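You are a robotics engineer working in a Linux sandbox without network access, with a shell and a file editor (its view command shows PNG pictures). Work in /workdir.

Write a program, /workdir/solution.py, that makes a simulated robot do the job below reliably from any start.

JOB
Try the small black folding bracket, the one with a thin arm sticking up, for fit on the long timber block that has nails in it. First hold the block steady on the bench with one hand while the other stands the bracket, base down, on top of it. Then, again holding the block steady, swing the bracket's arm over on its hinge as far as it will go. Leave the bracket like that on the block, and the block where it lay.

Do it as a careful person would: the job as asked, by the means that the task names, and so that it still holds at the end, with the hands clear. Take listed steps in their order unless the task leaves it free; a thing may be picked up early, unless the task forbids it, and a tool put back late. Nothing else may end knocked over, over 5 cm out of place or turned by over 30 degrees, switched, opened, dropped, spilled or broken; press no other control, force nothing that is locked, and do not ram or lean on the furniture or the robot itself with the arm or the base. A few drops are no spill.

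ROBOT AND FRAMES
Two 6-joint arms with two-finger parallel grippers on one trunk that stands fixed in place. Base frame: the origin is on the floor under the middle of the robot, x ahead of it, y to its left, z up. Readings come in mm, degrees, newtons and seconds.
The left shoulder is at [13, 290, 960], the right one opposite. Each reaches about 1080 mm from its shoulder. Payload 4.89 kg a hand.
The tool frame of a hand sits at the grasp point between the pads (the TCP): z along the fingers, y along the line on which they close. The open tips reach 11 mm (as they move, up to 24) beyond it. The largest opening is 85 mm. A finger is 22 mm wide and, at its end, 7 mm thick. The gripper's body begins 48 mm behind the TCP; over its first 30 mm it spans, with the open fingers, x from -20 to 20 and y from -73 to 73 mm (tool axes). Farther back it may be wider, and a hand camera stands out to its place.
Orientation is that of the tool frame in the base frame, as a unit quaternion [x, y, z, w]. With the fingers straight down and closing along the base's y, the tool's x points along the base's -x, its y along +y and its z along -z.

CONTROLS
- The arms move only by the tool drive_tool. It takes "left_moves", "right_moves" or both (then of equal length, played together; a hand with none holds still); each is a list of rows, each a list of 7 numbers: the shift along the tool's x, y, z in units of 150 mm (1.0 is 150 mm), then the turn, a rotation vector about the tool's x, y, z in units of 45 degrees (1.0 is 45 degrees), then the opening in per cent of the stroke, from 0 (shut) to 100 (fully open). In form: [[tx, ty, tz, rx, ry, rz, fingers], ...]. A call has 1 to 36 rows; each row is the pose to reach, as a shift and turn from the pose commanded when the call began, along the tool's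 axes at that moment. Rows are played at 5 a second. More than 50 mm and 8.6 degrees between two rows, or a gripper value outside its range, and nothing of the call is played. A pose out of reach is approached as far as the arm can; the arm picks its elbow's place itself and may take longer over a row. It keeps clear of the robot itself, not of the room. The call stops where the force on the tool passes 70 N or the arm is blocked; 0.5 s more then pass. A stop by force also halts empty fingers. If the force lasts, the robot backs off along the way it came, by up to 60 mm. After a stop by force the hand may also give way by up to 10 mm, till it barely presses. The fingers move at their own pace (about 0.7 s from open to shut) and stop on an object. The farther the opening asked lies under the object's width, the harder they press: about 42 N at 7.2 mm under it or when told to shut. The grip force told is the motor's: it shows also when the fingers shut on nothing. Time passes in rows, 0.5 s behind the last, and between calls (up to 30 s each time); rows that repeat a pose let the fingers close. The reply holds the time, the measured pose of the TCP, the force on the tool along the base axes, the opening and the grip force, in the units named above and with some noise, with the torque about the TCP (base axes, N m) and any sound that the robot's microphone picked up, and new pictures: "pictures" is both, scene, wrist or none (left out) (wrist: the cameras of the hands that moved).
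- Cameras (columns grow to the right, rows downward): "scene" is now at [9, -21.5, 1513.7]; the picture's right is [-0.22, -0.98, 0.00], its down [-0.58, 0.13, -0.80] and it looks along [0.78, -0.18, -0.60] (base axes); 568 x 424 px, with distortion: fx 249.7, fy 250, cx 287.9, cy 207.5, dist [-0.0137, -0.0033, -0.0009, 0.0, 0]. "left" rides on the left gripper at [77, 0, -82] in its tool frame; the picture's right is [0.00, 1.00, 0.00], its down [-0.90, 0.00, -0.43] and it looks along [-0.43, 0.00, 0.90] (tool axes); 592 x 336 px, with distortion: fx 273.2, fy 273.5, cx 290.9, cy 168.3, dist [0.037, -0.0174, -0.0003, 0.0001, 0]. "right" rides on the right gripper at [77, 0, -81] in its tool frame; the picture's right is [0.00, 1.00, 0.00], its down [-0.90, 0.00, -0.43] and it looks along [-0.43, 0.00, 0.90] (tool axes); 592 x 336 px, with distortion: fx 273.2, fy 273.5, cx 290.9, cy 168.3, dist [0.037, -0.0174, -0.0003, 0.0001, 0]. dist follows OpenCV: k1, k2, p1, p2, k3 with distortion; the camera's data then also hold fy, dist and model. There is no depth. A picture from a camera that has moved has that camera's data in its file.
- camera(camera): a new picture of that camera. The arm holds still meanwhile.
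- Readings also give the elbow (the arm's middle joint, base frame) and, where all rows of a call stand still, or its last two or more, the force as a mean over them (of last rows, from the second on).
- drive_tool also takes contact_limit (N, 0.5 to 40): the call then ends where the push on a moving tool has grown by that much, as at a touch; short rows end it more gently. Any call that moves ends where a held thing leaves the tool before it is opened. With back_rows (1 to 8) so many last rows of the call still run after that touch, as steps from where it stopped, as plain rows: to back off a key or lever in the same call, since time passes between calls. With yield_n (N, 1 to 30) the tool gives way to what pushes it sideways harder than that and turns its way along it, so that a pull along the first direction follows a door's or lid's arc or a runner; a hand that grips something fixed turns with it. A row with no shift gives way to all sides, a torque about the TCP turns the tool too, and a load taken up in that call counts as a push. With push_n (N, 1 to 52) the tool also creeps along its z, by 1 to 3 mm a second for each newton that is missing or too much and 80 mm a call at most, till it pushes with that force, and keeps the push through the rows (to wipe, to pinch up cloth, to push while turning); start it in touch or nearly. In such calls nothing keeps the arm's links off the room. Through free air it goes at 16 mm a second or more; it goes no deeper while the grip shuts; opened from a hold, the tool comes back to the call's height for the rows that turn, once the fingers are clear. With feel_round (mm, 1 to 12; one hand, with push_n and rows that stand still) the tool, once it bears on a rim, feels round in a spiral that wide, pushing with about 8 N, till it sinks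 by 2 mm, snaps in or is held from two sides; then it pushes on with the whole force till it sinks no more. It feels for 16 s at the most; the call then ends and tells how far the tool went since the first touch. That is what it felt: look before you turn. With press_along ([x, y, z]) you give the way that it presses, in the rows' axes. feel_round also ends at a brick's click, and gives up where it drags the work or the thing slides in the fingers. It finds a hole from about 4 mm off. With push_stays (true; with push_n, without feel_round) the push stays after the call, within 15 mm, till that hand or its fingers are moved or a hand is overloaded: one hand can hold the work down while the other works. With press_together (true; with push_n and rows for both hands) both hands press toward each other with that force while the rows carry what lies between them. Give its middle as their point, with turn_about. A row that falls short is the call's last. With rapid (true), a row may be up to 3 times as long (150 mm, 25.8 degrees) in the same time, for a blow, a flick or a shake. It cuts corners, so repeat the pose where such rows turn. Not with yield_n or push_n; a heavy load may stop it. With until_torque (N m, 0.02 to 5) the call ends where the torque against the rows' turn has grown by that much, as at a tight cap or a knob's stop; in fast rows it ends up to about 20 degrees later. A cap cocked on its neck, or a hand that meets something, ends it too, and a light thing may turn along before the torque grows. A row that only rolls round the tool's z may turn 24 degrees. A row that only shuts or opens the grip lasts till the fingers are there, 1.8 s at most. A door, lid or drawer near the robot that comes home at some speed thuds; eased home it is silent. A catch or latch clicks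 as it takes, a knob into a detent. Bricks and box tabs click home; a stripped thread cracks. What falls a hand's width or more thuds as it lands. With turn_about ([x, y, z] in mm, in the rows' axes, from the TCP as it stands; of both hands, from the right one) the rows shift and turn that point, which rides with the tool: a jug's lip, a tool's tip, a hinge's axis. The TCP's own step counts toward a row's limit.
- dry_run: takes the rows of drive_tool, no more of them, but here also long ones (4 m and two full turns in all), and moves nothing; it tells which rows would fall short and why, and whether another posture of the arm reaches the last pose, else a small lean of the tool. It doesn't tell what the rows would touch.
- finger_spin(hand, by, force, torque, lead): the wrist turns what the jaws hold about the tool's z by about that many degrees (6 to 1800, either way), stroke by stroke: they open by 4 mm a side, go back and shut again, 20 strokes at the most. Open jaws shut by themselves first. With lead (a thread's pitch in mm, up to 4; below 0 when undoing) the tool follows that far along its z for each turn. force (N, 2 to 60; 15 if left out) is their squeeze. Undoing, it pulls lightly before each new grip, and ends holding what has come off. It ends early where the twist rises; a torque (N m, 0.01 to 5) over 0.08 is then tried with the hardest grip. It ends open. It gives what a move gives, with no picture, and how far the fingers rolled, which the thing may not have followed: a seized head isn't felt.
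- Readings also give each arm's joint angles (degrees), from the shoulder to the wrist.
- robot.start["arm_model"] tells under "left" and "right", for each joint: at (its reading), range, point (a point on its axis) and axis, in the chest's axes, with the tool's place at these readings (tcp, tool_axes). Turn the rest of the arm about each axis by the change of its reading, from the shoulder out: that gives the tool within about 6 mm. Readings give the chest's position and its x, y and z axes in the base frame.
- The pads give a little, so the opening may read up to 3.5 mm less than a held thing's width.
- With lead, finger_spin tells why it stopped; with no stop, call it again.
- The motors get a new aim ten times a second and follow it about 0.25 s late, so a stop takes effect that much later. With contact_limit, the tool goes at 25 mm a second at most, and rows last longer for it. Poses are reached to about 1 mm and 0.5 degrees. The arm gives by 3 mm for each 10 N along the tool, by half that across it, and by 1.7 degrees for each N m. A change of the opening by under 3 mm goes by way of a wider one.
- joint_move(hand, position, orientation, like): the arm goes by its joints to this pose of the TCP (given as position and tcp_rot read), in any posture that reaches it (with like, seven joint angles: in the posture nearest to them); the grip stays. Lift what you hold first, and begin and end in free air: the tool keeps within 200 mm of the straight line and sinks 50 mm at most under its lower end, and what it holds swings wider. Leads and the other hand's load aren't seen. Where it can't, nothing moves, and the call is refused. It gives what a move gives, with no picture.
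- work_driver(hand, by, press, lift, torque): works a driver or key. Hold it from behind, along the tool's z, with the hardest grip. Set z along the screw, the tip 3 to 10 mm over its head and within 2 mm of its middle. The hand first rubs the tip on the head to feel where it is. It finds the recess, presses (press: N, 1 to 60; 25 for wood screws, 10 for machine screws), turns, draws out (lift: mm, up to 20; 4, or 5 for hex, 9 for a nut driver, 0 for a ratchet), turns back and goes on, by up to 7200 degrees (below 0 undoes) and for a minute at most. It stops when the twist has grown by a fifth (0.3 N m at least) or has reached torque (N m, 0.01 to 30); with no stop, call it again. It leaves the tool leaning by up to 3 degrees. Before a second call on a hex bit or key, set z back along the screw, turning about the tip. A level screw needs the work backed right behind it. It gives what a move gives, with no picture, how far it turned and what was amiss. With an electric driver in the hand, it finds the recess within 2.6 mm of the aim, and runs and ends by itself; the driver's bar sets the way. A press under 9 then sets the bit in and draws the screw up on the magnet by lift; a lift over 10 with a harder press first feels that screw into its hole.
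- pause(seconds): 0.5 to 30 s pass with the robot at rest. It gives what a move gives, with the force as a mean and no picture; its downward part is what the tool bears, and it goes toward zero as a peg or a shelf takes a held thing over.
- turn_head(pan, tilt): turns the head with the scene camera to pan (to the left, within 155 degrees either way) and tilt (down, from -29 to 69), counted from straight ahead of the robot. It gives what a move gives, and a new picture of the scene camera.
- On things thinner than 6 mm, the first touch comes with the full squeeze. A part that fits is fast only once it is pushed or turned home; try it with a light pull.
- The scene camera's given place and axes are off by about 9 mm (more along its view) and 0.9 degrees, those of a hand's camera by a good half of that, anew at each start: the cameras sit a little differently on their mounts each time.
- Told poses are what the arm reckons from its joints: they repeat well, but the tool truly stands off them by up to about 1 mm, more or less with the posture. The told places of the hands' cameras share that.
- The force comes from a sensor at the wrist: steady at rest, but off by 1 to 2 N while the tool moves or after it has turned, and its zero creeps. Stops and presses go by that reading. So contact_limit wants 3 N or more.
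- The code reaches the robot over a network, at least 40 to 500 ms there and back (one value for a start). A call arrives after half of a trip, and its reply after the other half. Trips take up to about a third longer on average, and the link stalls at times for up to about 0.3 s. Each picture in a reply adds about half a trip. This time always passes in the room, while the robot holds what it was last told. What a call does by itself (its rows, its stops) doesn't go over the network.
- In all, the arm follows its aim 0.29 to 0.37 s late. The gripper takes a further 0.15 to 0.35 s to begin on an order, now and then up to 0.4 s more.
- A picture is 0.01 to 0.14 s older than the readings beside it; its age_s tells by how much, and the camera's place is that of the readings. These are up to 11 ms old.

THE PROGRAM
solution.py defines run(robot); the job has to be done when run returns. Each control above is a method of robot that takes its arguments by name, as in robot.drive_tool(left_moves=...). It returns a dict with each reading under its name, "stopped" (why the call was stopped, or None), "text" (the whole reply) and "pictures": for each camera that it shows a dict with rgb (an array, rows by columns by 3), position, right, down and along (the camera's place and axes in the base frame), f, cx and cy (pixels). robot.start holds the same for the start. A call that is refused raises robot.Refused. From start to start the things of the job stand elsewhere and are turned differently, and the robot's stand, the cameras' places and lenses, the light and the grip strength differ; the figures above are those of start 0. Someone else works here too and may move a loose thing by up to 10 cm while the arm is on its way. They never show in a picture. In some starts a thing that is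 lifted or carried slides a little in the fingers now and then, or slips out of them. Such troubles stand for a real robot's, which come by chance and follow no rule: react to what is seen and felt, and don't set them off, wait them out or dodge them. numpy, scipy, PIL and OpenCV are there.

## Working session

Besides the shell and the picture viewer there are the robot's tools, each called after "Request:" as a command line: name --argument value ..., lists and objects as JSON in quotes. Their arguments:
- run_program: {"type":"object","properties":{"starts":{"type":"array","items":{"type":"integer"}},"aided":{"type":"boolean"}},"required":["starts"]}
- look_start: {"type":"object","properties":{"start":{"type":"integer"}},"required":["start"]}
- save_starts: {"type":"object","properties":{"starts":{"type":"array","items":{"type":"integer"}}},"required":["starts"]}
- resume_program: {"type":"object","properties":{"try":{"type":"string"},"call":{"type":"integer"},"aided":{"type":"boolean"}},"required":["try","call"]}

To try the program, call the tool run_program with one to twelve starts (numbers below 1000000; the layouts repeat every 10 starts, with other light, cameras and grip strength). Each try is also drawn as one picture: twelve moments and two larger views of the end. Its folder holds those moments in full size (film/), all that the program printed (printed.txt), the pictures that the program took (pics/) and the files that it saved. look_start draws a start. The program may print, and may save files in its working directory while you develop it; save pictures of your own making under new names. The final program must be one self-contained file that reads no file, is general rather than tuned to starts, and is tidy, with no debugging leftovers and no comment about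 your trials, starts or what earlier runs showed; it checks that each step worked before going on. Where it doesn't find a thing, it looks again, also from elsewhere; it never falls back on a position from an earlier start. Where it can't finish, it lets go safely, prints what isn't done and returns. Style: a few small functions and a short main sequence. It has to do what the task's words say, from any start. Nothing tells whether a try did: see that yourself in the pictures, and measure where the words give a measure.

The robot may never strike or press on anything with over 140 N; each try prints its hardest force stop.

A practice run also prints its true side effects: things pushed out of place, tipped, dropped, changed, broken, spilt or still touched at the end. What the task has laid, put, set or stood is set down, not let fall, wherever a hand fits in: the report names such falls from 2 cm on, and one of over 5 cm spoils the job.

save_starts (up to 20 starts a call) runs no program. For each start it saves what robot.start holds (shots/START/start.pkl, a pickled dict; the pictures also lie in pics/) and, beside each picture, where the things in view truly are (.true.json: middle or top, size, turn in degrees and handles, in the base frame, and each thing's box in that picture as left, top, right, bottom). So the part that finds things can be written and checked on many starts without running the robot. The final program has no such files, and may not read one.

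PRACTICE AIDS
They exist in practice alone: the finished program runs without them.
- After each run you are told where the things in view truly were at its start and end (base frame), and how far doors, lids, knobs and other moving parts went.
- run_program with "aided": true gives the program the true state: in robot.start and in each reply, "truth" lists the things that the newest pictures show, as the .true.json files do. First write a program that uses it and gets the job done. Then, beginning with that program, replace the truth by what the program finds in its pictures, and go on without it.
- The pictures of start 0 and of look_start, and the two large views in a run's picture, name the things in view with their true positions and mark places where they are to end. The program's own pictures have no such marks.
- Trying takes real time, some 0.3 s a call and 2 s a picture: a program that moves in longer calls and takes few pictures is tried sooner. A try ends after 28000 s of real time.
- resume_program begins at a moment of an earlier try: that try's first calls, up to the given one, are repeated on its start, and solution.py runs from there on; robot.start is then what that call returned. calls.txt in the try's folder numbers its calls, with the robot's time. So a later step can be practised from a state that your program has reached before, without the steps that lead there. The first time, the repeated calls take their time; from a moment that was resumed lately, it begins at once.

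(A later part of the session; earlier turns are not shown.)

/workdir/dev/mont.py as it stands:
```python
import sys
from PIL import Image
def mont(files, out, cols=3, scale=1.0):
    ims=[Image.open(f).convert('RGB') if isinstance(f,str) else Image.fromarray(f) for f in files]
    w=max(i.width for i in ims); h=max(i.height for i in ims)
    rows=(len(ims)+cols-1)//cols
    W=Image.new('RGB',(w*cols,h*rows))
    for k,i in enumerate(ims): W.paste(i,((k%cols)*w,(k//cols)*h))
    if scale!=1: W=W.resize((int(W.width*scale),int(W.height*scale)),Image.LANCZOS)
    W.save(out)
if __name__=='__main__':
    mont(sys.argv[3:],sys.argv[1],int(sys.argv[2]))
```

```bash
cd /workdir; for d in $(ls -d runs/* | tail -3 | head -2); do echo $d; cat $d/printed.txt | cut -c1-200; done
```

```text
runs/005_start1
survey 1.8 err [-0.2  0.  -0.1 -0.1  0.1] [0.0, -0.4, 0.0] 85.2  j [8, 11, 0, 51, 62, 90, 8] |
survey 4.2 err [-0.1 -0.9  0.  -0.  -0.1] [-0.5, 0.2, 0.5] 85.2  j [8, 11, 0, 51, 62, 90, 8] | [806.0, -144.0, 958.0] -116.0 0 0.0
blockL1 7.8 err [-0.1 -0.3  0.5  0.1 -0.1] [-0.7, -0.1, -2.1] 85.2  j [5, 10, 0, 78, 100, 81, -38] | [806.0, -144.0, 958.0] -116.0 0 0.0
blockL2 9.6 err [ 0.7  0.9 -0.3  0.2 -0.1] [-0.8, -0.5, -1.2] 85.2  j [6, 16, 0, 77, 102, 87, -18] | [806.0, -144.0, 958.0] -116.0 0 0.0
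above 12.1 err [-0.2 -0.3  0.1 -0.1  0.2] [0.0, -0.2, -0.1] 0.0  j [6, 24, 0, 67, 91, 90, 2] | [806.0, -144.0, 958.0] -116.0 0 0.0
near 13.8 err [-0.1 -0.5 -0.2 -0.1  0.1] [-0.3, -0.4, 0.4] 0.0  j [6, 25, 0, 74, 99, 90, 2] |
touch 15.5 err [ 0.1 -0.3  9.6 -0.1  0.2] [0.3, 0.5, 1.4] 0.0 stopped in row 1 (left hand): the force on the tool changed by as much j [6, 25, 0, 75, 100, 90, 2] |
blockR1 21.1 err [-0.1 -0.3  0.3 -0.2 -0. ] [0.4, -0.3, 0.4] 85.2  j [21, 14, 0, 78, 111, 85, -14] | [806.0, -144.0, 958.0] -116.0 0 0.0
blockR2 23.3 err [-0.3  0.2  0.1  0.   0.2] [-1.0, -0.5, -0.2] 85.2  j [29, 18, 0, 81, 123, 99, 21] | [806.0, -144.0, 958.0] -116.0 0 0.0
up 24.7 err [ 0.7 -0.2 -0.5  0.1 -0. ] [-0.5, 0.1, -0.9] 85.2  j [29, 18, 0, 76, 117, 99, 21] |
side 26.7 err [-0.4  0.2 -0.2 -0.2 -0.2] [-1.6, -0.4, -0.3] 85.2  j [17, 29, 0, 59, 99, 100, 43] | [806.0, -144.0, 958.0] -116.0 0 0.0
end 30.6 err [ 0.7  0.2 -0.2  0.3 -0.1] [1.0, 1.1, 0.4] 85.2  j [2, 28, 0, 59, 94, 77, -62] | [806.0, -144.0, 958.0] -116.0 0 0.0
pre 32.4 err [-0.4 -0.4  0.8  0.1  0.3] [0.9, 0.4, 0.2] 51.2  j [2, 30, 0, 66, 108, 68, -59] | [806.0, -144.0, 958.0] -116.0 0 0.0
at 34.0 err [ 0.3  0.  -0.6 -0.  -0.1] [1.0, 0.7, 0.8] 51.2  j [5, 34, 0, 69, 117, 69, -57] | [806.0, -144.0, 958.0] -116.0 0 0.0
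grip 36.0 err [-0.2  0.4  0.5  0.1 -0.2] [0.7, 0.1, 0.5] 8.0  j [5, 34, 0, 69, 116, 69, -57] | [806.0, -144.0, 958.0] -116.0 0 0.0
lift 38.2 err [ 0.1 -0.9 -0.4  0.   0.2] [0.8, 0.6, -2.5] 8.0  j [4, 33, 0, 54, 100, 68, -57] | [806.0, -145.0, 1077.0] -116.0 1 -0.0
over 41.2 err [ 1.   1.   0.3 -0.2  0.2] [0.4, -0.1, -2.9] 8.0  j [24, 31, 0, 59, 114, 83, -16] | [723.0, 44.0, 1078.0] -139.0 0 -0.0
near 42.8 err [ 0.3 -0.3 -0.9 -0.2 -0.2] [0.1, 0.2, -2.4] 8.0  j [23, 31, 0, 64, 119, 83, -16] | [722.0, 43.0, 1042.0] -139.0 0 -0.0
down 45.6 err [-0.6 -0.2  8.3 -0.2  0.1] [-0.2, -0.7, -0.9] 8.0 stopped in row 8 (right hand): the force on the tool changed by as muc j [23, 31, 0, 66, 121, 83, -16] | [721.0, 43.0, 1028.0] -139.0 0 
open 47.7 err [ 0.3  0.  -0.1  0.4  0.1] [-0.2, -0.5, 0.0] 50.8  j [23, 31, 0, 66, 121, 82, -16] |
back 49.1 err [ 0.1 -0.6  0.  -0.1  0.1] [0.2, 0.0, -1.2] 50.8  j [22, 26, 0, 64, 114, 82, -17] | [722.0, 43.0, 1028.0] -139.0 0 0.3
want [ 721.52128053   43.03006046 1010.        ] -139.0 sense -1.0
placed 53.0 err [ 0.7  0.8  0.1 -0.1 -0.2] [-1.4, -1.1, -0.8] 85.2  j [36, 33, 0, 45, 89, 106, 55] | [722.0, 43.0, 1028.0] -139.0 0 0.3
foldpre 56.0 err [-0.4  0.5 -0.1  0.   0. ] [-0.5, -0.3, 0.2] 0.0  j [24, 36, 0, 46, 106, 83, -16] |
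fold0 57.7 err [ 0.1 -0.8  0.4  0.   0. ] [0.3, -0.1, 0.2] 0.0  j [24, 33, 0, 58, 115, 83, -16] | [722.0, 43.0, 1028.0] -139.0 0 0.4
fold 64.1 err [ 1.7  0.3 -0.7  0.   0. ] [-0.6, -0.3, 0.5] 0.0 stopped in row 26 (right hand): the force on the tool changed by as mu j [22, 26, 0, 77, 127, 82, -17] | [722.0, 43.0, 1028.0] -139.0 0 5
up 65.9 err [-0.2  0.7 -0.4  0.   0. ] [0.1, -0.6, -1.0] 0.0  j [22, 25, 0, 68, 117, 82, -17] |
folded 68.7 err [-0.   0.1  0.   0.   0.2] [-2.0, -1.5, -0.8] 85.2  j [37, 31, 0, 57, 101, 111, 55] | [722.0, 43.0, 1028.0] -139.0 0 55.0
off 70.5 err [ 0.3  0.1 -7.7 -0.  -0.3] [-0.4, -0.1, -1.0] 0.0  j [6, 25, 0, 59, 84, 90, 2] |
runs/005_start4
survey 1.9 err [-0.3  0.1  0.8 -0.   0. ] [-0.3, 0.0, 0.0] 85.1  j [8, 11, 0, 51, 62, 90, 8] |
survey 3.7 err [-0.2  0.7 -0.3 -0.   0. ] [-0.4, -0.7, 0.8] 85.1  j [9, 11, 0, 51, 62, 90, 9] | [781.0, -189.0, 958.0] 37.0 0 0.0
blockL1 7.0 err [ 0.   0.4  0.4 -0.1 -0.1] [-0.5, -2.5, 1.5] 85.1  j [-9, 0, 0, 88, 100, 80, -40] | [781.0, -189.0, 958.0] 37.0 0 0.0
blockL2 8.9 err [ 0.2 -0.2 -0.3  0.1  0.1] [-0.3, -1.4, 0.7] 85.1  j [-9, 6, 0, 88, 104, 87, -19] | [781.0, -189.0, 958.0] 37.0 0 0.0
above 11.4 err [ 0.3 -0.2 -0.3  0.1  0. ] [0.4, 0.4, 0.1] 0.0  j [-8, 15, 0, 79, 94, 90, 2] | [781.0, -189.0, 958.0] 37.0 0 0.0
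near 13.1 err [ 0.4 -0.2  0.   0.1  0. ] [0.0, 1.2, 0.1] 0.0  j [-8, 16, 0, 86, 102, 90, 2] |
touch 15.0 err [ 0.4 -0.2  9.4  0.1  0. ] [-0.2, -0.7, 1.4] 0.0 stopped in row 1 (left hand): the force on the tool changed by as much j [-8, 16, 0, 87, 104, 90, 2] |
blockR1 21.4 err [-0.2  0.2 -0.3 -0.1 -0.2] [-0.4, -4.3, 0.6] 85.1  j [30, 30, 0, 55, 104, 84, -18] | [781.0, -189.0, 958.0] 37.0 0 0.0
blockR2 23.9 err [0.  0.3 0.9 0.  0.4] [-0.5, -2.0, 0.8] 85.1  j [37, 33, 0, 60, 117, 97, 16] | [781.0, -189.0, 958.0] 37.0 0 0.0
up 25.4 err [ 0.1 -0.4 -0.5  0.   0. ] [-0.9, -2.4, -0.2] 85.1  j [37, 33, 0, 54, 111, 97, 16] |
side 28.5 err [ 0.6 -0.3  1.1 -0.2 -0.3] [-1.1, 2.0, -1.9] 85.1  j [17, 32, 0, 53, 90, 104, 70] | [781.0, -189.0, 958.0] 37.0 0 0.0
end 32.4 err [0.2 0.1 0.6 0.1 0.1] [-0.4, -3.0, 1.7] 85.1  j [2, 17, 0, 76, 106, 81, -35] | [781.0, -189.0, 958.0] 37.0 0 0.0
pre 34.1 err [ 0.4  0.6 -0.2  0.  -0.1] [-0.9, -3.4, 1.0] 51.2  j [1, 18, 0, 85, 123, 76, -34] | [781.0, -189.0, 958.0] 37.0 0 0.0
at 35.9 err [-0.3 -0.   0.5  0.  -0.1] [0.0, -3.5, 1.1] 51.2  j [2, 24, 0, 86, 132, 76, -32] | [781.0, -189.0, 958.0] 37.0 0 0.0
grip 38.6 err [-0.  -0.2 -0.2  0.   0.2] [-0.9, -2.9, 0.9] 8.0  j [2, 24, 0, 86, 132, 76, -32] | [781.0, -189.0, 958.0] 37.0 0 0.0
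lift 41.0 err [ 0.5 -0.1 -0.7  0.   0.1] [-0.1, -3.3, -1.4] 8.0  j [2, 21, 0, 74, 115, 76, -32] | [781.0, -189.0, 1078.0] 37.0 0 -0.0
over 45.5 err [-1.   0.4 -0.7 -0.  -0.1] [-0.2, -4.2, -0.9] 8.0  j [32, 44, 0, 38, 105, 81, -20] | [714.0, 194.0, 1078.0] 54.0 0 -0.0
near 47.1 err [ 0.5 -0.2  1.  -0.1 -0. ] [-0.2, -3.5, -0.6] 8.0  j [32, 43, 0, 44, 110, 81, -20] | [715.0, 193.0, 1044.0] 54.0 0 -0.0
down 50.1 err [-0.2 -0.6  7.6 -0.   0.2] [0.3, -0.1, -0.3] 8.0 stopped in row 8 (right hand): the force on the tool changed by as muc j [32, 43, 0, 47, 113, 80, -20] | [714.0, 193.0, 1028.0] 54.0 0 0.
open 52.1 err [ 0.1  1.  -0.3  0.  -0.5] [-0.5, -0.3, 0.4] 51.5  j [32, 43, 0, 46, 112, 81, -20] |
back 53.6 err [-0.1 -1.1  0.  -0.1  0.3] [-0.3, -0.2, 0.2] 51.5  j [31, 37, 0, 46, 107, 80, -21] | [715.0, 193.0, 1028.0] 54.0 0 0.2
want [ 714.63116153  193.48639722 1010.        ] 54.0 sense 1.0
placed 56.9 err [ 0.6 -2.  -1.2  2.1  0.3] [-0.2, 2.7, -2.0] 85.1  j [43, 57, 0, 2, 72, 106, 50] | [715.0, 193.0, 1028.0] 54.0 0 0.2
foldpre 60.0 err [-0.1 -0.4  0.6 -0.   0.1] [-0.2, -0.2, 0.0] 0.0  j [30, 36, 0, 47, 106, 80, -22] |
fold0 61.9 err [-0.  -0.1 -0.8 -0.1  0.1] [0.3, 0.0, 0.5] 0.0  j [31, 38, 0, 52, 113, 80, -21] | [715.0, 193.0, 1028.0] 54.0 0 0.2
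fold 68.2 err [-0.6 -0.9 -0.1  0.4  0.1] [-0.4, -0.4, -0.2] 0.0 stopped in row 26 (right hand): the force on the tool changed by as mu j [32, 47, 0, 42, 112, 81, -20] | [714.0, 193.0, 1028.0] 54.0 0 5
up 70.8 err [ 0.8  0.5  0.  -0.1 -0.6] [0.0, 0.0, -0.5] 0.0  j [32, 50, 0, 26, 99, 81, -20] |
folded 73.6 err [ 0.4  0.2 -0.6 -0.3  0.4] [-0.8, 3.0, -2.2] 85.1  j [45, 47, 0, 30, 92, 111, 53] | [714.0, 193.0, 1028.0] 54.0 0 55.0
off 75.5 err [-0.5  1.3 -7.  -0.  -0.2] [0.3, -0.1, -0.5] 0.0  j [-8, 15, 0, 73, 88, 90, 1] |
```

```bash
cd /workdir; sed -i '2a import builtins\ndef print(*a): builtins.print(*a, file=open("log.txt", "a"))' dev/collect.py; cp dev/collect.py solution.py; head -5 solution.py
```

```text
import numpy as np, cv2, pickle
from scipy.spatial.transform import Rotation as Rot
import builtins
def print(*a): builtins.print(*a, file=open("log.txt", "a"))
Z = np.array([0, 0, 1.])
```

Request:
run_program --starts '[0,2,3,5,6,7,9,11,14,15,17,18]' --aided true

```text
start 0: the program ran to its end; ended at 63 s after 30 calls; force stops 0; side effects: none; picture: runs/006_start0/film.png
truly, at the start (base frame, mm): timber block middle [642.0, 71.0, 975.0], turned -73.0 degrees; folding bracket middle [637.0, -175.0, 958.0], turned 112.0 degrees; bracket arm middle [645.0, -195.0, 995.0], turned to 0.0 degrees (shut 0.0, open 55.0); started nail middle [613.0, 167.0, 1017.0], slid to 0.0 (shut 0.0, open 28.0); beech dowel middle [639.0, 81.0, 1010.0], slid to 0.0 (shut 0.0, open 25.0); rusty nail middle [668.0, -15.0, 998.0], slid to 0.0 (shut 0.0, open 30.0)
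truly, at the end (base frame, mm): timber block middle [642.0, 71.0, 975.0], turned -73.0 degrees; folding bracket middle [659.0, 34.0, 1028.0], turned -118.0 degrees; bracket arm middle [659.0, 34.0, 1035.0], turned to 55.0 degrees (shut 0.0, open 55.0); started nail middle [613.0, 166.0, 1017.0], slid to 0.0 (shut 0.0, open 28.0); beech dowel middle [639.0, 80.0, 1010.0], slid to 0.0 (shut 0.0, open 25.0); broad plastic scraper middle [876.0, 248.0, 942.0], turned -87.0 degrees; orange flat screwdriver middle [880.0, 48.0, 953.0], turned -86.0 degrees; hex cover bolt middle [946.0, -132.0, 1037.0], turned to 0.0 degrees (shut 0.0, open 180.0); shaft handwheel middle [1000.0, 97.0, 1019.0], turned to -0.0 degrees (shut 0.0, open 360.0)
truly, parts that move: bracket arm turns from 0 (shut) to 55 (open) degrees: 0 at the start, 0 to 55 on the way, 55 at the end; started nail slides from 0 (shut) to 28 (open) mm: 0 at the start, 0 to 0 on the way, 0 at the end; beech dowel slides from 0 (shut) to 25 (open) mm: 0 at the start, 0 to 0 on the way, 0 at the end; rusty nail slides from 0 (shut) to 30 (open) mm: 0 at the start, 0 to 0 on the way, 0 at the end; shaft handwheel turns from 0 (shut) to 360 (open) degrees: -0 at the start, -0 to -0 on the way, -0 at the end; hex cover bolt turns from 0 (shut) to 180 (open) degrees: 0 at the start, 0 to 0 on the way, 0 at the end; gearbox cover slides from -1 (shut) to 1 (open) mm: 0 at the start, 0 to 0 on the way, 0 at the end; socket cap screw turns from 0 (shut) to 360 (open) degrees: 0 at the start, 0 to 0 on the way, 0 at the end

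start 2: the program ran to its end; ended at 61 s after 30 calls; force stops 0; side effects: none; picture: runs/006_start2/film.png
truly, at the start (base frame, mm): timber block middle [636.0, 166.0, 975.0], turned 101.0 degrees; folding bracket middle [703.0, -189.0, 958.0], turned -56.0 degrees; bracket arm middle [690.0, -171.0, 995.0], turned to 0.0 degrees (shut 0.0, open 55.0); beech dowel middle [638.0, 156.0, 1010.0], slid to 0.0 (shut 0.0, open 25.0); started nail middle [654.0, 68.0, 1017.0], slid to 0.0 (shut 0.0, open 28.0)
truly, at the end (base frame, mm): timber block middle [636.0, 166.0, 975.0], turned 101.0 degrees; folding bracket middle [641.0, 116.0, 1028.0], turned 56.0 degrees; bracket arm middle [640.0, 115.0, 1035.0], turned to 55.0 degrees (shut 0.0, open 55.0); rusty nail middle [620.0, 254.0, 998.0], slid to 0.0 (shut 0.0, open 30.0); beech dowel middle [638.0, 156.0, 1010.0], slid to 0.0 (shut 0.0, open 25.0); started nail middle [655.0, 67.0, 1017.0], slid to -0.0 (shut 0.0, open 28.0); broad plastic scraper middle [826.0, 247.0, 942.0], turned -87.0 degrees; orange flat screwdriver middle [830.0, 48.0, 953.0], turned -86.0 degrees; shaft handwheel middle [950.0, 97.0, 1019.0], turned to -0.0 degrees (shut 0.0, open 360.0)
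truly, parts that move: bracket arm turns from 0 (shut) to 55 (open) degrees: 0 at the start, 0 to 55 on the way, 55 at the end; beech dowel slides from 0 (shut) to 25 (open) mm: 0 at the start, 0 to 0 on the way, 0 at the end; started nail slides from 0 (shut) to 28 (open) mm: 0 at the start, 0 to 0 on the way, -0 at the end; socket cap screw turns from 0 (shut) to 360 (open) degrees: 0 at the start, 0 to 0 on the way, 0 at the end; hex cover bolt turns from 0 (shut) to 180 (open) degrees: 0 at the start, 0 to 0 on the way, 0 at the end; rusty nail slides from 0 (shut) to 30 (open) mm: 0 at the start, 0 to 0 on the way, 0 at the end; shaft handwheel turns from 0 (shut) to 360 (open) degrees: -0 at the start, -0 to -0 on the way, -0 at the end; gearbox cover slides from -1 (shut) to 1 (open) mm: 0 at the start, 0 to 0 on the way, 0 at the end

start 3: the program ran to its end; ended at 65 s after 30 calls; force stops 0; side effects: none; picture: runs/006_start3/film.png
truly, at the start (base frame, mm): timber block middle [745.0, 36.0, 975.0], turned 91.0 degrees; folding bracket middle [653.0, -283.0, 958.0], turned 32.0 degrees; bracket arm middle [635.0, -295.0, 995.0], turned to 0.0 degrees (shut 0.0, open 55.0); beech dowel middle [745.0, 26.0, 1010.0], slid to 0.0 (shut 0.0, open 25.0); started nail middle [746.0, -64.0, 1017.0], slid to 0.0 (shut 0.0, open 28.0); rusty nail middle [744.0, 126.0, 998.0], slid to 0.0 (shut 0.0, open 30.0)
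truly, at the end (base frame, mm): timber block middle [745.0, 36.0, 975.0], turned 91.0 degrees; folding bracket middle [741.0, -15.0, 1028.0], turned 46.0 degrees; bracket arm middle [740.0, -15.0, 1035.0], turned to 55.0 degrees (shut 0.0, open 55.0); rusty nail middle [744.0, 126.0, 998.0], slid to -0.0 (shut 0.0, open 30.0); beech dowel middle [746.0, 26.0, 1010.0], slid to 0.0 (shut 0.0, open 25.0); started nail middle [747.0, -64.0, 1017.0], slid to -0.0 (shut 0.0, open 28.0); broad plastic scraper middle [876.0, 198.0, 942.0], turned -87.0 degrees; orange flat screwdriver middle [880.0, -2.0, 953.0], turned -86.0 degrees; shaft handwheel middle [1000.0, 47.0, 1019.0], turned to -0.0 degrees (shut 0.0, open 360.0); hex cover bolt middle [946.0, -182.0, 1037.0], turned to 0.0 degrees (shut 0.0, open 180.0); black combination spanner middle [876.0, -234.0, 942.0], turned -84.0 degrees; gearbox cover middle [990.0, -240.0, 1028.0], slid to 0.0 (shut -1.0, open 1.0); slotted cover screw middle [1030.0, -184.0, 1035.0], turned to 0.0 degrees (shut 0.0, open 360.0); socket cap screw middle [948.0, -296.0, 1037.0], turned to 0.0 degrees (shut 0.0, open 360.0); microfibre cloth middle [1003.0, 447.0, 943.0], its own corners [[837.0, 616.0, 944.0], [835.0, 293.0, 943.0], [1158.0, 284.0, 944.0], [1160.0, 608.0, 943.0]], 100% lying open
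truly, parts that move: bracket arm turns from 0 (shut) to 55 (open) degrees: 0 at the start, 0 to 55 on the way, 55 at the end; beech dowel slides from 0 (shut) to 25 (open) mm: 0 at the start, 0 to 0 on the way, 0 at the end; started nail slides from 0 (shut) to 28 (open) mm: 0 at the start, 0 to 0 on the way, -0 at the end; rusty nail slides from 0 (shut) to 30 (open) mm: 0 at the start, 0 to 0 on the way, -0 at the end; shaft handwheel turns from 0 (shut) to 360 (open) degrees: -0 at the start, -0 to -0 on the way, -0 at the end; hex cover bolt turns from 0 (shut) to 180 (open) degrees: 0 at the start, 0 to 0 on the way, 0 at the end; gearbox cover slides from -1 (shut) to 1 (open) mm: 0 at the start, 0 to 0 on the way, 0 at the end; slotted cover screw turns from 0 (shut) to 360 (open) degrees: 0 at the start, 0 to 0 on the way, 0 at the end

start 5: the program ran to its end; ended at 73 s after 30 calls; force stops 0; side effects: none; picture: runs/006_start5/film.png
truly, at the start (base frame, mm): timber block middle [633.0, 191.0, 975.0], turned 91.0 degrees; folding bracket middle [557.0, -285.0, 958.0], turned 69.0 degrees; bracket arm middle [549.0, -306.0, 995.0], turned to 0.0 degrees (shut 0.0, open 55.0); started nail middle [634.0, 91.0, 1017.0], slid to 0.0 (shut 0.0, open 28.0); beech dowel middle [633.0, 181.0, 1010.0], slid to 0.0 (shut 0.0, open 25.0)
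truly, at the end (base frame, mm): timber block middle [633.0, 191.0, 975.0], turned 90.0 degrees; folding bracket middle [628.0, 141.0, 1028.0], turned 46.0 degrees; bracket arm middle [628.0, 140.0, 1035.0], turned to 55.0 degrees (shut 0.0, open 55.0); rusty nail middle [633.0, 281.0, 998.0], slid to -0.0 (shut 0.0, open 30.0); beech dowel middle [633.0, 181.0, 1010.0], slid to 0.0 (shut 0.0, open 25.0); started nail middle [634.0, 91.0, 1017.0], slid to 0.0 (shut 0.0, open 28.0); broad plastic scraper middle [826.0, 247.0, 942.0], turned -87.0 degrees; orange flat screwdriver middle [830.0, 48.0, 953.0], turned -86.0 degrees; shaft handwheel middle [950.0, 97.0, 1019.0], turned to -0.0 degrees (shut 0.0, open 360.0); microfibre cloth middle [953.0, 497.0, 943.0], its own corners [[788.0, 666.0, 944.0], [785.0, 343.0, 943.0], [1108.0, 334.0, 944.0], [1111.0, 658.0, 943.0]], 100% lying open
truly, parts that move: bracket arm turns from 0 (shut) to 55 (open) degrees: 0 at the start, 0 to 55 on the way, 55 at the end; started nail slides from 0 (shut) to 28 (open) mm: 0 at the start, 0 to 0 on the way, 0 at the end; beech dowel slides from 0 (shut) to 25 (open) mm: 0 at the start, 0 to 0 on the way, 0 at the end; socket cap screw turns from 0 (shut) to 360 (open) degrees: 0 at the start, 0 to 0 on the way, 0 at the end; hex cover bolt turns from 0 (shut) to 180 (open) degrees: 0 at the start, 0 to 0 on the way, 0 at the end; rusty nail slides from 0 (shut) to 30 (open) mm: 0 at the start, 0 to 0 on the way, -0 at the end; shaft handwheel turns from 0 (shut) to 360 (open) degrees: -0 at the start, -0 to -0 on the way, -0 at the end; gearbox cover slides from -1 (shut) to 1 (open) mm: 0 at the start, 0 to 0 on the way, 0 at the end

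start 6: the program ran to its end; ended at 61 s after 30 calls; force stops 0; side effects: none; picture: runs/006_start6/film.png
truly, at the start (base frame, mm): timber block middle [666.0, 222.0, 975.0], turned -65.0 degrees; folding bracket middle [633.0, -78.0, 958.0], turned 131.0 degrees; bracket arm middle [648.0, -94.0, 995.0], turned to 0.0 degrees (shut 0.0, open 55.0); started nail middle [623.0, 312.0, 1017.0], slid to 0.0 (shut 0.0, open 28.0); beech dowel middle [662.0, 231.0, 1010.0], slid to 0.0 (shut 0.0, open 25.0); rusty nail middle [705.0, 141.0, 998.0], slid to 0.0 (shut 0.0, open 30.0); black combination spanner middle [826.0, -184.0, 942.0], turned -84.0 degrees; gearbox cover middle [940.0, -190.0, 1028.0], slid to 0.0 (shut -1.0, open 1.0)
truly, at the end (base frame, mm): timber block middle [666.0, 222.0, 975.0], turned -65.0 degrees; folding bracket middle [688.0, 188.0, 1028.0], turned -109.0 degrees; bracket arm middle [688.0, 189.0, 1035.0], turned to 55.0 degrees (shut 0.0, open 55.0); started nail middle [624.0, 312.0, 1017.0], slid to -0.0 (shut 0.0, open 28.0); beech dowel middle [662.0, 231.0, 1010.0], slid to -0.0 (shut 0.0, open 25.0); broad plastic scraper middle [826.0, 247.0, 942.0], turned -87.0 degrees; orange flat screwdriver middle [830.0, 48.0, 953.0], turned -86.0 degrees; shaft handwheel middle [950.0, 97.0, 1019.0], turned to -0.0 degrees (shut 0.0, open 360.0); microfibre cloth middle [953.0, 497.0, 943.0], its own corners [[788.0, 666.0, 944.0], [785.0, 343.0, 943.0], [1108.0, 334.0, 944.0], [1111.0, 658.0, 943.0]], 100% lying open
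truly, parts that move: bracket arm turns from 0 (shut) to 55 (open) degrees: 0 at the start, 0 to 55 on the way, 55 at the end; started nail slides from 0 (shut) to 28 (open) mm: 0 at the start, 0 to 0 on the way, -0 at the end; beech dowel slides from 0 (shut) to 25 (open) mm: 0 at the start, 0 to 0 on the way, -0 at the end; rusty nail slides from 0 (shut) to 30 (open) mm: 0 at the start, 0 to 0 on the way, 0 at the end; gearbox cover slides from -1 (shut) to 1 (open) mm: 0 at the start, 0 to 0 on the way, 0 at the end; socket cap screw turns from 0 (shut) to 360 (open) degrees: 0 at the start, 0 to 0 on the way, 0 at the end; hex cover bolt turns from 0 (shut) to 180 (open) degrees: 0 at the start, 0 to 0 on the way, 0 at the end; shaft handwheel turns from 0 (shut) to 360 (open) degrees: -0 at the start, -0 to -0 on the way, -0 at the end

start 7: the program ran to its end; ended at 72 s after 30 calls; force stops 0; side effects: none; picture: runs/006_start7/film.png
truly, at the start (base frame, mm): timber block middle [694.0, 121.0, 975.0], turned -59.0 degrees; folding bracket middle [714.0, -401.0, 958.0], turned -123.0 degrees; bracket arm middle [726.0, -383.0, 995.0], turned to 0.0 degrees (shut 0.0, open 55.0); started nail middle [643.0, 207.0, 1017.0], slid to 0.0 (shut 0.0, open 28.0); beech dowel middle [689.0, 130.0, 1010.0], slid to 0.0 (shut 0.0, open 25.0)
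truly, at the end (base frame, mm): timber block middle [694.0, 121.0, 975.0], turned -59.0 degrees; folding bracket middle [724.0, 81.0, 1028.0], turned 166.0 degrees; bracket arm middle [725.0, 81.0, 1035.0], turned to 55.0 degrees (shut 0.0, open 55.0); started nail middle [643.0, 207.0, 1017.0], slid to 0.0 (shut 0.0, open 28.0); rusty nail middle [740.0, 43.0, 998.0], slid to 0.0 (shut 0.0, open 30.0); beech dowel middle [689.0, 129.0, 1010.0], slid to 0.0 (shut 0.0, open 25.0); orange flat screwdriver middle [880.0, -2.0, 953.0], turned -86.0 degrees; shaft handwheel middle [1000.0, 47.0, 1019.0], turned to -0.0 degrees (shut 0.0, open 360.0); broad plastic scraper middle [876.0, 198.0, 942.0], turned -87.0 degrees; black combination spanner middle [876.0, -234.0, 942.0], turned -84.0 degrees; gearbox cover middle [990.0, -240.0, 1028.0], slid to 0.0 (shut -1.0, open 1.0); filler pipe middle [1015.0, -270.0, 1067.0], turned to 0.0 degrees (shut 0.0, open 180.0)
truly, parts that move: bracket arm turns from 0 (shut) to 55 (open) degrees: 0 at the start, 0 to 55 on the way, 55 at the end; started nail slides from 0 (shut) to 28 (open) mm: 0 at the start, 0 to 0 on the way, 0 at the end; beech dowel slides from 0 (shut) to 25 (open) mm: 0 at the start, 0 to 0 on the way, 0 at the end; rusty nail slides from 0 (shut) to 30 (open) mm: 0 at the start, 0 to 0 on the way, 0 at the end; shaft handwheel turns from 0 (shut) to 360 (open) degrees: -0 at the start, -0 to -0 on the way, -0 at the end; gearbox cover slides from -1 (shut) to 1 (open) mm: 0 at the start, 0 to 0 on the way, 0 at the end; filler pipe turns from 0 (shut) to 180 (open) degrees: 0 at the start, 0 to 0 on the way, 0 at the end; socket cap screw turns from 0 (shut) to 360 (open) degrees: 0 at the start,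 0 to 0 on the way, 0 at the end

start 9: the program ran to its end; ended at 68 s after 30 calls; force stops 0; side effects: none; picture: runs/006_start9/film.png
truly, at the start (base frame, mm): timber block middle [711.0, 98.0, 975.0], turned 105.0 degrees; folding bracket middle [741.0, -139.0, 958.0], turned 45.0 degrees; bracket arm middle [726.0, -155.0, 995.0], turned to 0.0 degrees (shut 0.0, open 55.0); rusty nail middle [688.0, 185.0, 998.0], slid to 0.0 (shut 0.0, open 30.0); beech dowel middle [714.0, 88.0, 1010.0], slid to 0.0 (shut 0.0, open 25.0); started nail middle [737.0, 1.0, 1017.0], slid to 0.0 (shut 0.0, open 28.0)
truly, at the end (base frame, mm): timber block middle [712.0, 98.0, 975.0], turned 105.0 degrees; folding bracket middle [719.0, 49.0, 1028.0], turned 60.0 degrees; bracket arm middle [719.0, 48.0, 1035.0], turned to 55.0 degrees (shut 0.0, open 55.0); rusty nail middle [688.0, 185.0, 998.0], slid to -0.0 (shut 0.0, open 30.0); beech dowel middle [714.0, 88.0, 1010.0], slid to 0.0 (shut 0.0, open 25.0); started nail middle [737.0, 1.0, 1017.0], slid to 0.0 (shut 0.0, open 28.0); broad plastic scraper middle [926.0, 197.0, 942.0], turned -87.0 degrees; orange flat screwdriver middle [930.0, -2.0, 953.0], turned -86.0 degrees; shaft handwheel middle [1050.0, 47.0, 1019.0], turned to -0.0 degrees (shut 0.0, open 360.0)
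truly, parts that move: bracket arm turns from 0 (shut) to 55 (open) degrees: 0 at the start, 0 to 55 on the way, 55 at the end; rusty nail slides from 0 (shut) to 30 (open) mm: 0 at the start, 0 to 0 on the way, -0 at the end; beech dowel slides from 0 (shut) to 25 (open) mm: 0 at the start, 0 to 0 on the way, 0 at the end; started nail slides from 0 (shut) to 28 (open) mm: 0 at the start, 0 to 0 on the way, 0 at the end; shaft handwheel turns from 0 (shut) to 360 (open) degrees: -0 at the start, -0 to -0 on the way, -0 at the end; hex cover bolt turns from 0 (shut) to 180 (open) degrees: 0 at the start, 0 to 0 on the way, 0 at the end; socket cap screw turns from 0 (shut) to 360 (open) degrees: 0 at the start, 0 to 0 on the way, 0 at the end; gearbox cover slides from -1 (shut) to 1 (open) mm: 0 at the start, 0 to 0 on the way, 0 at the end

start 11: the program ran to its end; ended at 59 s after 30 calls; force stops 0; side effects: none; picture: runs/006_start11/film.png
truly, at the start (base frame, mm): timber block middle [719.0, 83.0, 975.0], turned -95.0 degrees; folding bracket middle [806.0, -144.0, 958.0], turned -116.0 degrees; bracket arm middle [815.0, -124.0, 995.0], turned to 0.0 degrees (shut 0.0, open 55.0); beech dowel middle [720.0, 93.0, 1010.0], slid to 0.0 (shut 0.0, open 25.0); started nail middle [727.0, 183.0, 1017.0], slid to 0.0 (shut 0.0, open 28.0)
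truly, at the end (base frame, mm): timber block middle [719.0, 83.0, 975.0], turned -95.0 degrees; folding bracket middle [721.0, 44.0, 1028.0], turned -140.0 degrees; bracket arm middle [722.0, 44.0, 1035.0], turned to 55.0 degrees (shut 0.0, open 55.0); started nail middle [727.0, 182.0, 1017.0], slid to 0.0 (shut 0.0, open 28.0); beech dowel middle [720.0, 93.0, 1010.0], slid to 0.0 (shut 0.0, open 25.0); rusty nail middle [712.0, -7.0, 998.0], slid to 0.0 (shut 0.0, open 30.0); broad plastic scraper middle [926.0, 247.0, 942.0], turned -87.0 degrees; orange flat screwdriver middle [930.0, 48.0, 953.0], turned -86.0 degrees; shaft handwheel middle [1050.0, 97.0, 1019.0], turned to -0.0 degrees (shut 0.0, open 360.0); hex cover bolt middle [996.0, -132.0, 1037.0], turned to 0.0 degrees (shut 0.0, open 180.0); black combination spanner middle [926.0, -184.0, 942.0], turned -84.0 degrees
truly, parts that move: bracket arm turns from 0 (shut) to 55 (open) degrees: 0 at the start, 0 to 55 on the way, 55 at the end; beech dowel slides from 0 (shut) to 25 (open) mm: 0 at the start, 0 to 0 on the way, 0 at the end; started nail slides from 0 (shut) to 28 (open) mm: 0 at the start, 0 to 0 on the way, 0 at the end; rusty nail slides from 0 (shut) to 30 (open) mm: 0 at the start, 0 to 0 on the way, 0 at the end; shaft handwheel turns from 0 (shut) to 360 (open) degrees: -0 at the start, -0 to -0 on the way, -0 at the end; hex cover bolt turns from 0 (shut) to 180 (open) degrees: 0 at the start, 0 to 0 on the way, 0 at the end; socket cap screw turns from 0 (shut) to 360 (open) degrees: 0 at the start, 0 to 0 on the way, 0 at the end; gearbox cover slides from -1 (shut) to 1 (open) mm: 0 at the start, 0 to 0 on the way, 0 at the end

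start 14: the program ran to its end; ended at 62 s after 30 calls; force stops 0; side effects: none; picture: runs/006_start14/film.png
truly, at the start (base frame, mm): timber block middle [712.0, 244.0, 975.0], turned -81.0 degrees; folding bracket middle [781.0, -189.0, 958.0], turned 37.0 degrees; bracket arm middle [763.0, -202.0, 995.0], turned to 0.0 degrees (shut 0.0, open 55.0); rusty nail middle [726.0, 155.0, 998.0], slid to 0.0 (shut 0.0, open 30.0); beech dowel middle [710.0, 254.0, 1010.0], slid to 0.0 (shut 0.0, open 25.0)
truly, at the end (base frame, mm): timber block middle [712.0, 244.0, 975.0], turned -81.0 degrees; folding bracket middle [715.0, 194.0, 1028.0], turned 54.0 degrees; bracket arm middle [714.0, 194.0, 1035.0], turned to 55.0 degrees (shut 0.0, open 55.0); started nail middle [697.0, 343.0, 1017.0], slid to 0.0 (shut 0.0, open 28.0); beech dowel middle [711.0, 254.0, 1010.0], slid to 0.0 (shut 0.0, open 25.0); broad plastic scraper middle [876.0, 248.0, 942.0], turned -87.0 degrees; orange flat screwdriver middle [880.0, 48.0, 953.0], turned -86.0 degrees; microfibre cloth middle [1003.0, 497.0, 943.0], its own corners [[837.0, 666.0, 944.0], [835.0, 343.0, 943.0], [1158.0, 334.0, 944.0], [1160.0, 658.0, 943.0]], 100% lying open; shaft handwheel middle [1000.0, 97.0, 1019.0], turned to -0.0 degrees (shut 0.0, open 360.0)
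truly, parts that move: bracket arm turns from 0 (shut) to 55 (open) degrees: 0 at the start, 0 to 55 on the way, 55 at the end; rusty nail slides from 0 (shut) to 30 (open) mm: 0 at the start, 0 to 0 on the way, 0 at the end; beech dowel slides from 0 (shut) to 25 (open) mm: 0 at the start, 0 to 0 on the way, 0 at the end; started nail slides from 0 (shut) to 28 (open) mm: 0 at the start, 0 to 0 on the way, 0 at the end; shaft handwheel turns from 0 (shut) to 360 (open) degrees: -0 at the start, -0 to -0 on the way, -0 at the end; hex cover bolt turns from 0 (shut) to 180 (open) degrees: 0 at the start, 0 to 0 on the way, 0 at the end; socket cap screw turns from 0 (shut) to 360 (open) degrees: 0 at the start, 0 to 0 on the way, 0 at the end; gearbox cover slides from -1 (shut) to 1 (open) mm: 0 at the start, 0 to 0 on the way, 0 at the end

start 15: the program ran to its end; ended at 65 s after 30 calls; force stops 0; side effects: none; picture: runs/006_start15/film.png
truly, at the start (base frame, mm): timber block middle [633.0, 191.0, 975.0], turned 91.0 degrees; folding bracket middle [557.0, -285.0, 958.0], turned 69.0 degrees; bracket arm middle [549.0, -306.0, 995.0], turned to 0.0 degrees (shut 0.0, open 55.0); started nail middle [634.0, 91.0, 1017.0], slid to 0.0 (shut 0.0, open 28.0); beech dowel middle [633.0, 181.0, 1010.0], slid to 0.0 (shut 0.0, open 25.0)
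truly, at the end (base frame, mm): timber block middle [633.0, 191.0, 975.0], turned 91.0 degrees; folding bracket middle [627.0, 140.0, 1028.0], turned 46.0 degrees; bracket arm middle [627.0, 139.0, 1035.0], turned to 55.0 degrees (shut 0.0, open 55.0); rusty nail middle [632.0, 281.0, 998.0], slid to -0.0 (shut 0.0, open 30.0); beech dowel middle [633.0, 181.0, 1010.0], slid to -0.0 (shut 0.0, open 25.0); started nail middle [634.0, 91.0, 1017.0], slid to 0.0 (shut 0.0, open 28.0); broad plastic scraper middle [826.0, 247.0, 942.0], turned -87.0 degrees; orange flat screwdriver middle [830.0, 48.0, 953.0], turned -86.0 degrees; shaft handwheel middle [950.0, 97.0, 1019.0], turned to -0.0 degrees (shut 0.0, open 360.0); microfibre cloth middle [953.0, 497.0, 943.0], its own corners [[788.0, 666.0, 944.0], [785.0, 343.0, 943.0], [1108.0, 334.0, 944.0], [1111.0, 658.0, 943.0]], 100% lying open
truly, parts that move: bracket arm turns from 0 (shut) to 55 (open) degrees: 0 at the start, 0 to 55 on the way, 55 at the end; started nail slides from 0 (shut) to 28 (open) mm: 0 at the start, 0 to 0 on the way, 0 at the end; beech dowel slides from 0 (shut) to 25 (open) mm: 0 at the start, 0 to 0 on the way, -0 at the end; socket cap screw turns from 0 (shut) to 360 (open) degrees: 0 at the start, 0 to 0 on the way, 0 at the end; hex cover bolt turns from 0 (shut) to 180 (open) degrees: 0 at the start, 0 to 0 on the way, 0 at the end; rusty nail slides from 0 (shut) to 30 (open) mm: 0 at the start, 0 to 0 on the way, -0 at the end; shaft handwheel turns from 0 (shut) to 360 (open) degrees: -0 at the start, -0 to -0 on the way, -0 at the end; split pin slides from 0 (shut) to 26 (open) mm: -0 at the start, -0 to -0 on the way, -0 at the end

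start 17: the program ran to its end; ended at 80 s after 30 calls; force stops 0; side effects: none; picture: runs/006_start17/film.png
truly, at the start (base frame, mm): timber block middle [694.0, 121.0, 975.0], turned -59.0 degrees; folding bracket middle [714.0, -401.0, 958.0], turned -123.0 degrees; bracket arm middle [726.0, -383.0, 995.0], turned to 0.0 degrees (shut 0.0, open 55.0); beech dowel middle [689.0, 129.0, 1010.0], slid to 0.0 (shut 0.0, open 25.0); rusty nail middle [740.0, 43.0, 998.0], slid to 0.0 (shut 0.0, open 30.0)
truly, at the end (base frame, mm): timber block middle [694.0, 121.0, 975.0], turned -59.0 degrees; folding bracket middle [725.0, 80.0, 1028.0], turned 166.0 degrees; bracket arm middle [726.0, 79.0, 1035.0], turned to 55.0 degrees (shut 0.0, open 55.0); started nail middle [643.0, 207.0, 1017.0], slid to 0.0 (shut 0.0, open 28.0); rusty nail middle [740.0, 43.0, 998.0], slid to 0.0 (shut 0.0, open 30.0); beech dowel middle [689.0, 129.0, 1010.0], slid to 0.0 (shut 0.0, open 25.0); orange flat screwdriver middle [880.0, -2.0, 953.0], turned -86.0 degrees; shaft handwheel middle [1000.0, 47.0, 1019.0], turned to -0.0 degrees (shut 0.0, open 360.0); broad plastic scraper middle [876.0, 197.0, 942.0], turned -87.0 degrees; black combination spanner middle [876.0, -234.0, 942.0], turned -84.0 degrees; gearbox cover middle [990.0, -240.0, 1028.0], slid to 0.0 (shut -1.0, open 1.0); filler pipe middle [1015.0, -270.0, 1067.0], turned to 0.0 degrees (shut 0.0, open 180.0)
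truly, parts that move: bracket arm turns from 0 (shut) to 55 (open) degrees: 0 at the start, 0 to 55 on the way, 55 at the end; beech dowel slides from 0 (shut) to 25 (open) mm: 0 at the start, 0 to 0 on the way, 0 at the end; rusty nail slides from 0 (shut) to 30 (open) mm: 0 at the start, 0 to 0 on the way, 0 at the end; started nail slides from 0 (shut) to 28 (open) mm: 0 at the start, 0 to 0 on the way, 0 at the end; shaft handwheel turns from 0 (shut) to 360 (open) degrees: -0 at the start, -0 to -0 on the way, -0 at the end; gearbox cover slides from -1 (shut) to 1 (open) mm: 0 at the start, 0 to 0 on the way, 0 at the end; filler pipe turns from 0 (shut) to 180 (open) degrees: 0 at the start, 0 to 0 on the way, 0 at the end; socket cap screw turns from 0 (shut) to 360 (open) degrees: 0 at the start, 0 to 0 on the way, 0 at the end

start 18: the program ran to its end; ended at 73 s after 31 calls; force stops 0; side effects: none; picture: runs/006_start18/film.png
truly, at the start (base frame, mm): timber block middle [701.0, 261.0, 975.0], turned 62.0 degrees; folding bracket middle [636.0, -355.0, 958.0], turned -87.0 degrees; bracket arm middle [635.0, -333.0, 995.0], turned to 0.0 degrees (shut 0.0, open 55.0); started nail middle [653.0, 173.0, 1017.0], slid to 0.0 (shut 0.0, open 28.0); beech dowel middle [696.0, 252.0, 1010.0], slid to 0.0 (shut 0.0, open 25.0)
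truly, at the end (base frame, mm): timber block middle [701.0, 261.0, 975.0], turned 61.0 degrees; folding bracket middle [673.0, 219.0, 1028.0], turned 17.0 degrees; bracket arm middle [672.0, 219.0, 1035.0], turned to 55.0 degrees (shut 0.0, open 55.0); started nail middle [653.0, 173.0, 1017.0], slid to -0.0 (shut 0.0, open 28.0); rusty nail middle [744.0, 340.0, 998.0], slid to -0.0 (shut 0.0, open 30.0); beech dowel middle [696.0, 252.0, 1010.0], slid to 0.0 (shut 0.0, open 25.0); orange flat screwdriver middle [880.0, -2.0, 953.0], turned -86.0 degrees; broad plastic scraper middle [876.0, 198.0, 942.0], turned -87.0 degrees; microfibre cloth middle [1003.0, 447.0, 943.0], its own corners [[837.0, 616.0, 944.0], [835.0, 293.0, 943.0], [1158.0, 284.0, 944.0], [1160.0, 608.0, 943.0]], 100% lying open; shaft handwheel middle [1000.0, 47.0, 1019.0], turned to -0.0 degrees (shut 0.0, open 360.0)
truly, parts that move: bracket arm turns from 0 (shut) to 55 (open) degrees: 0 at the start, 0 to 55 on the way, 55 at the end; started nail slides from 0 (shut) to 28 (open) mm: 0 at the start, 0 to 0 on the way, -0 at the end; beech dowel slides from 0 (shut) to 25 (open) mm: 0 at the start, 0 to 0 on the way, 0 at the end; rusty nail slides from 0 (shut) to 30 (open) mm: 0 at the start, 0 to 0 on the way, -0 at the end; shaft handwheel turns from 0 (shut) to 360 (open) degrees: -0 at the start, -0 to -0 on the way, -0 at the end; split pin slides from 0 (shut) to 26 (open) mm: -0 at the start, -0 to -0 on the way, -0 at the end; gearbox cover slides from -1 (shut) to 1 (open) mm: 0 at the start, 0 to 0 on the way, 0 at the end; filler pipe turns from 0 (shut) to 180 (open) degrees: 0 at the start, 0 to 0 on the way, 0 at the end
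```

```bash
cd /workdir; cat > dev/sum1.py <<'EOF'
import pickle,glob,sys,numpy as np
for d in sorted(glob.glob(sys.argv[1])):
    L=pickle.load(open(d+'/log.pkl','rb')); prev={}; out=[]
    for tag,rep in L:
        T={t['name']:t for t in rep['truth']}
        for n in ('timber block','folding bracket'):
            if n in T:
                v=np.array(T[n]['centre']+[T[n]['yaw'],T[n]['tilt']])
                if n in prev and np.abs(v-prev[n]).max()>2.5 and (n=='timber block' or tag not in('lift','over','near','down')): out.append(f'{tag}:{n[:6]} {prev[n]}->{v}')
                prev[n]=v
        if tag in('grip','lift','over','near') and 'folding bracket' in T:
            t=T['folding bracket']; out.append(f"{tag}:dz={rep['right_position'][2]-t['centre'][2]:.0f},t={t['tilt']},w={rep['right_gripper_width']}")
    print(d[5:],*out)
EOF
python dev/sum1.py 'runs/00[56]*'
```

```text
005_start1 grip:dz=67,t=0,w=8.0 lift:dz=67,t=1,w=8.0 over:dz=67,t=0,w=8.0 near:dz=67,t=0,w=8.0
005_start4 grip:dz=66,t=0,w=8.0 lift:dz=66,t=0,w=8.0 over:dz=66,t=0,w=8.0 near:dz=66,t=0,w=8.0
005_start8 grip:dz=66,t=0,w=8.0 lift:dz=66,t=0,w=8.0 over:dz=67,t=0,w=8.0 near:dz=67,t=0,w=8.0
006_start0 grip:dz=66,t=0,w=7.9 lift:dz=66,t=0,w=7.9 over:dz=66,t=0,w=7.9 near:dz=66,t=0,w=7.9
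006_start11 grip:dz=67,t=0,w=8.0 lift:dz=67,t=0,w=8.0 over:dz=67,t=0,w=8.0 near:dz=67,t=0,w=8.0
006_start14 grip:dz=66,t=0,w=7.9 lift:dz=65,t=0,w=7.9 over:dz=65,t=1,w=7.9 near:dz=66,t=0,w=7.9
006_start15 grip:dz=66,t=0,w=8.1 lift:dz=67,t=0,w=8.1 over:dz=73,t=1,w=8.1 near:dz=73,t=1,w=8.1
006_start17 grip:dz=66,t=0,w=7.9 lift:dz=67,t=0,w=7.9 over:dz=66,t=0,w=7.9 near:dz=66,t=0,w=7.9
006_start18 grip:dz=66,t=0,w=8.1 lift:dz=66,t=0,w=8.1 over:dz=67,t=0,w=8.1 near:dz=67,t=0,w=8.1
006_start2 grip:dz=66,t=0,w=7.9 lift:dz=66,t=0,w=7.9 over:dz=66,t=0,w=7.9 near:dz=66,t=0,w=7.9
006_start3 grip:dz=66,t=0,w=8.2 lift:dz=67,t=0,w=8.2 over:dz=67,t=0,w=8.2 near:dz=67,t=1,w=8.2
006_start5 grip:dz=66,t=0,w=8.1 lift:dz=66,t=0,w=8.1 over:dz=65,t=0,w=8.1 near:dz=65,t=0,w=8.1
006_start6 grip:dz=66,t=0,w=8.0 lift:dz=66,t=1,w=8.0 over:dz=66,t=0,w=8.0 near:dz=66,t=0,w=8.0
006_start7 grip:dz=66,t=0,w=8.0 lift:dz=67,t=0,w=8.0 over:dz=66,t=0,w=8.0 near:dz=66,t=0,w=8.0
006_start9 grip:dz=67,t=0,w=8.1 lift:dz=67,t=1,w=8.1 over:dz=67,t=0,w=8.1 near:dz=67,t=0,w=8.1
```

```bash
cd /workdir; cat > dev/data.py <<'EOF'
import pickle,glob,numpy as np,sys
sys.path.insert(0,'/workdir/dev')
from mont import mont
def load(pattern='runs/00[56]*'):
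    D={}
    for d in sorted(glob.glob('/workdir/'+pattern)):
        k=int(d.split('start')[1]); D[k]={}; T={}
        for tag,rep in pickle.load(open(d+'/log.pkl','rb')):
            T={**T,**{t['name']:t for t in rep['truth']}}
            for c,p in rep['pictures'].items(): D[k][tag,c]=dict(p,camera=c,truth=T,rep=rep)
    return dict(sorted(D.items()))
EOF
python -c "
import sys; sys.path.insert(0,'dev')
from data import *
D=load(); print(D[0].keys())
mont([D[k]['survey',c]['rgb'] for k in (1,5,7,8) for c in ('left','right','scene')],'m0.png',3,0.85)
mont([D[5][t]['rgb'] for t in [('blockL1','left'),('blockL2','left'),('above','left'),('blockR1','right'),('blockR2','right'),('side','right'),('end','right'),('pre','right'),('over','right'),('back','right'),('placed','right'),('folded','right')]],'m1.png',3,0.85)
"
```

```text
dict_keys([('start', 'scene'), ('start', 'right'), ('start', 'left'), ('survey', 'scene'), ('survey', 'right'), ('survey', 'left'), ('blockL1', 'left'), ('blockL2', 'left'), ('above', 'left'), ('blockR1', 'right'), ('blockR2', 'right'), ('side', 'right'), ('end', 'right'), ('pre', 'right'), ('at', 'right'), ('grip', 'right'), ('lift', 'right'), ('over', 'right'), ('near', 'right'), ('down', 'right'), ('back', 'right'), ('placed', 'right'), ('fold0', 'right'), ('fold', 'right'), ('folded', 'right')])
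```

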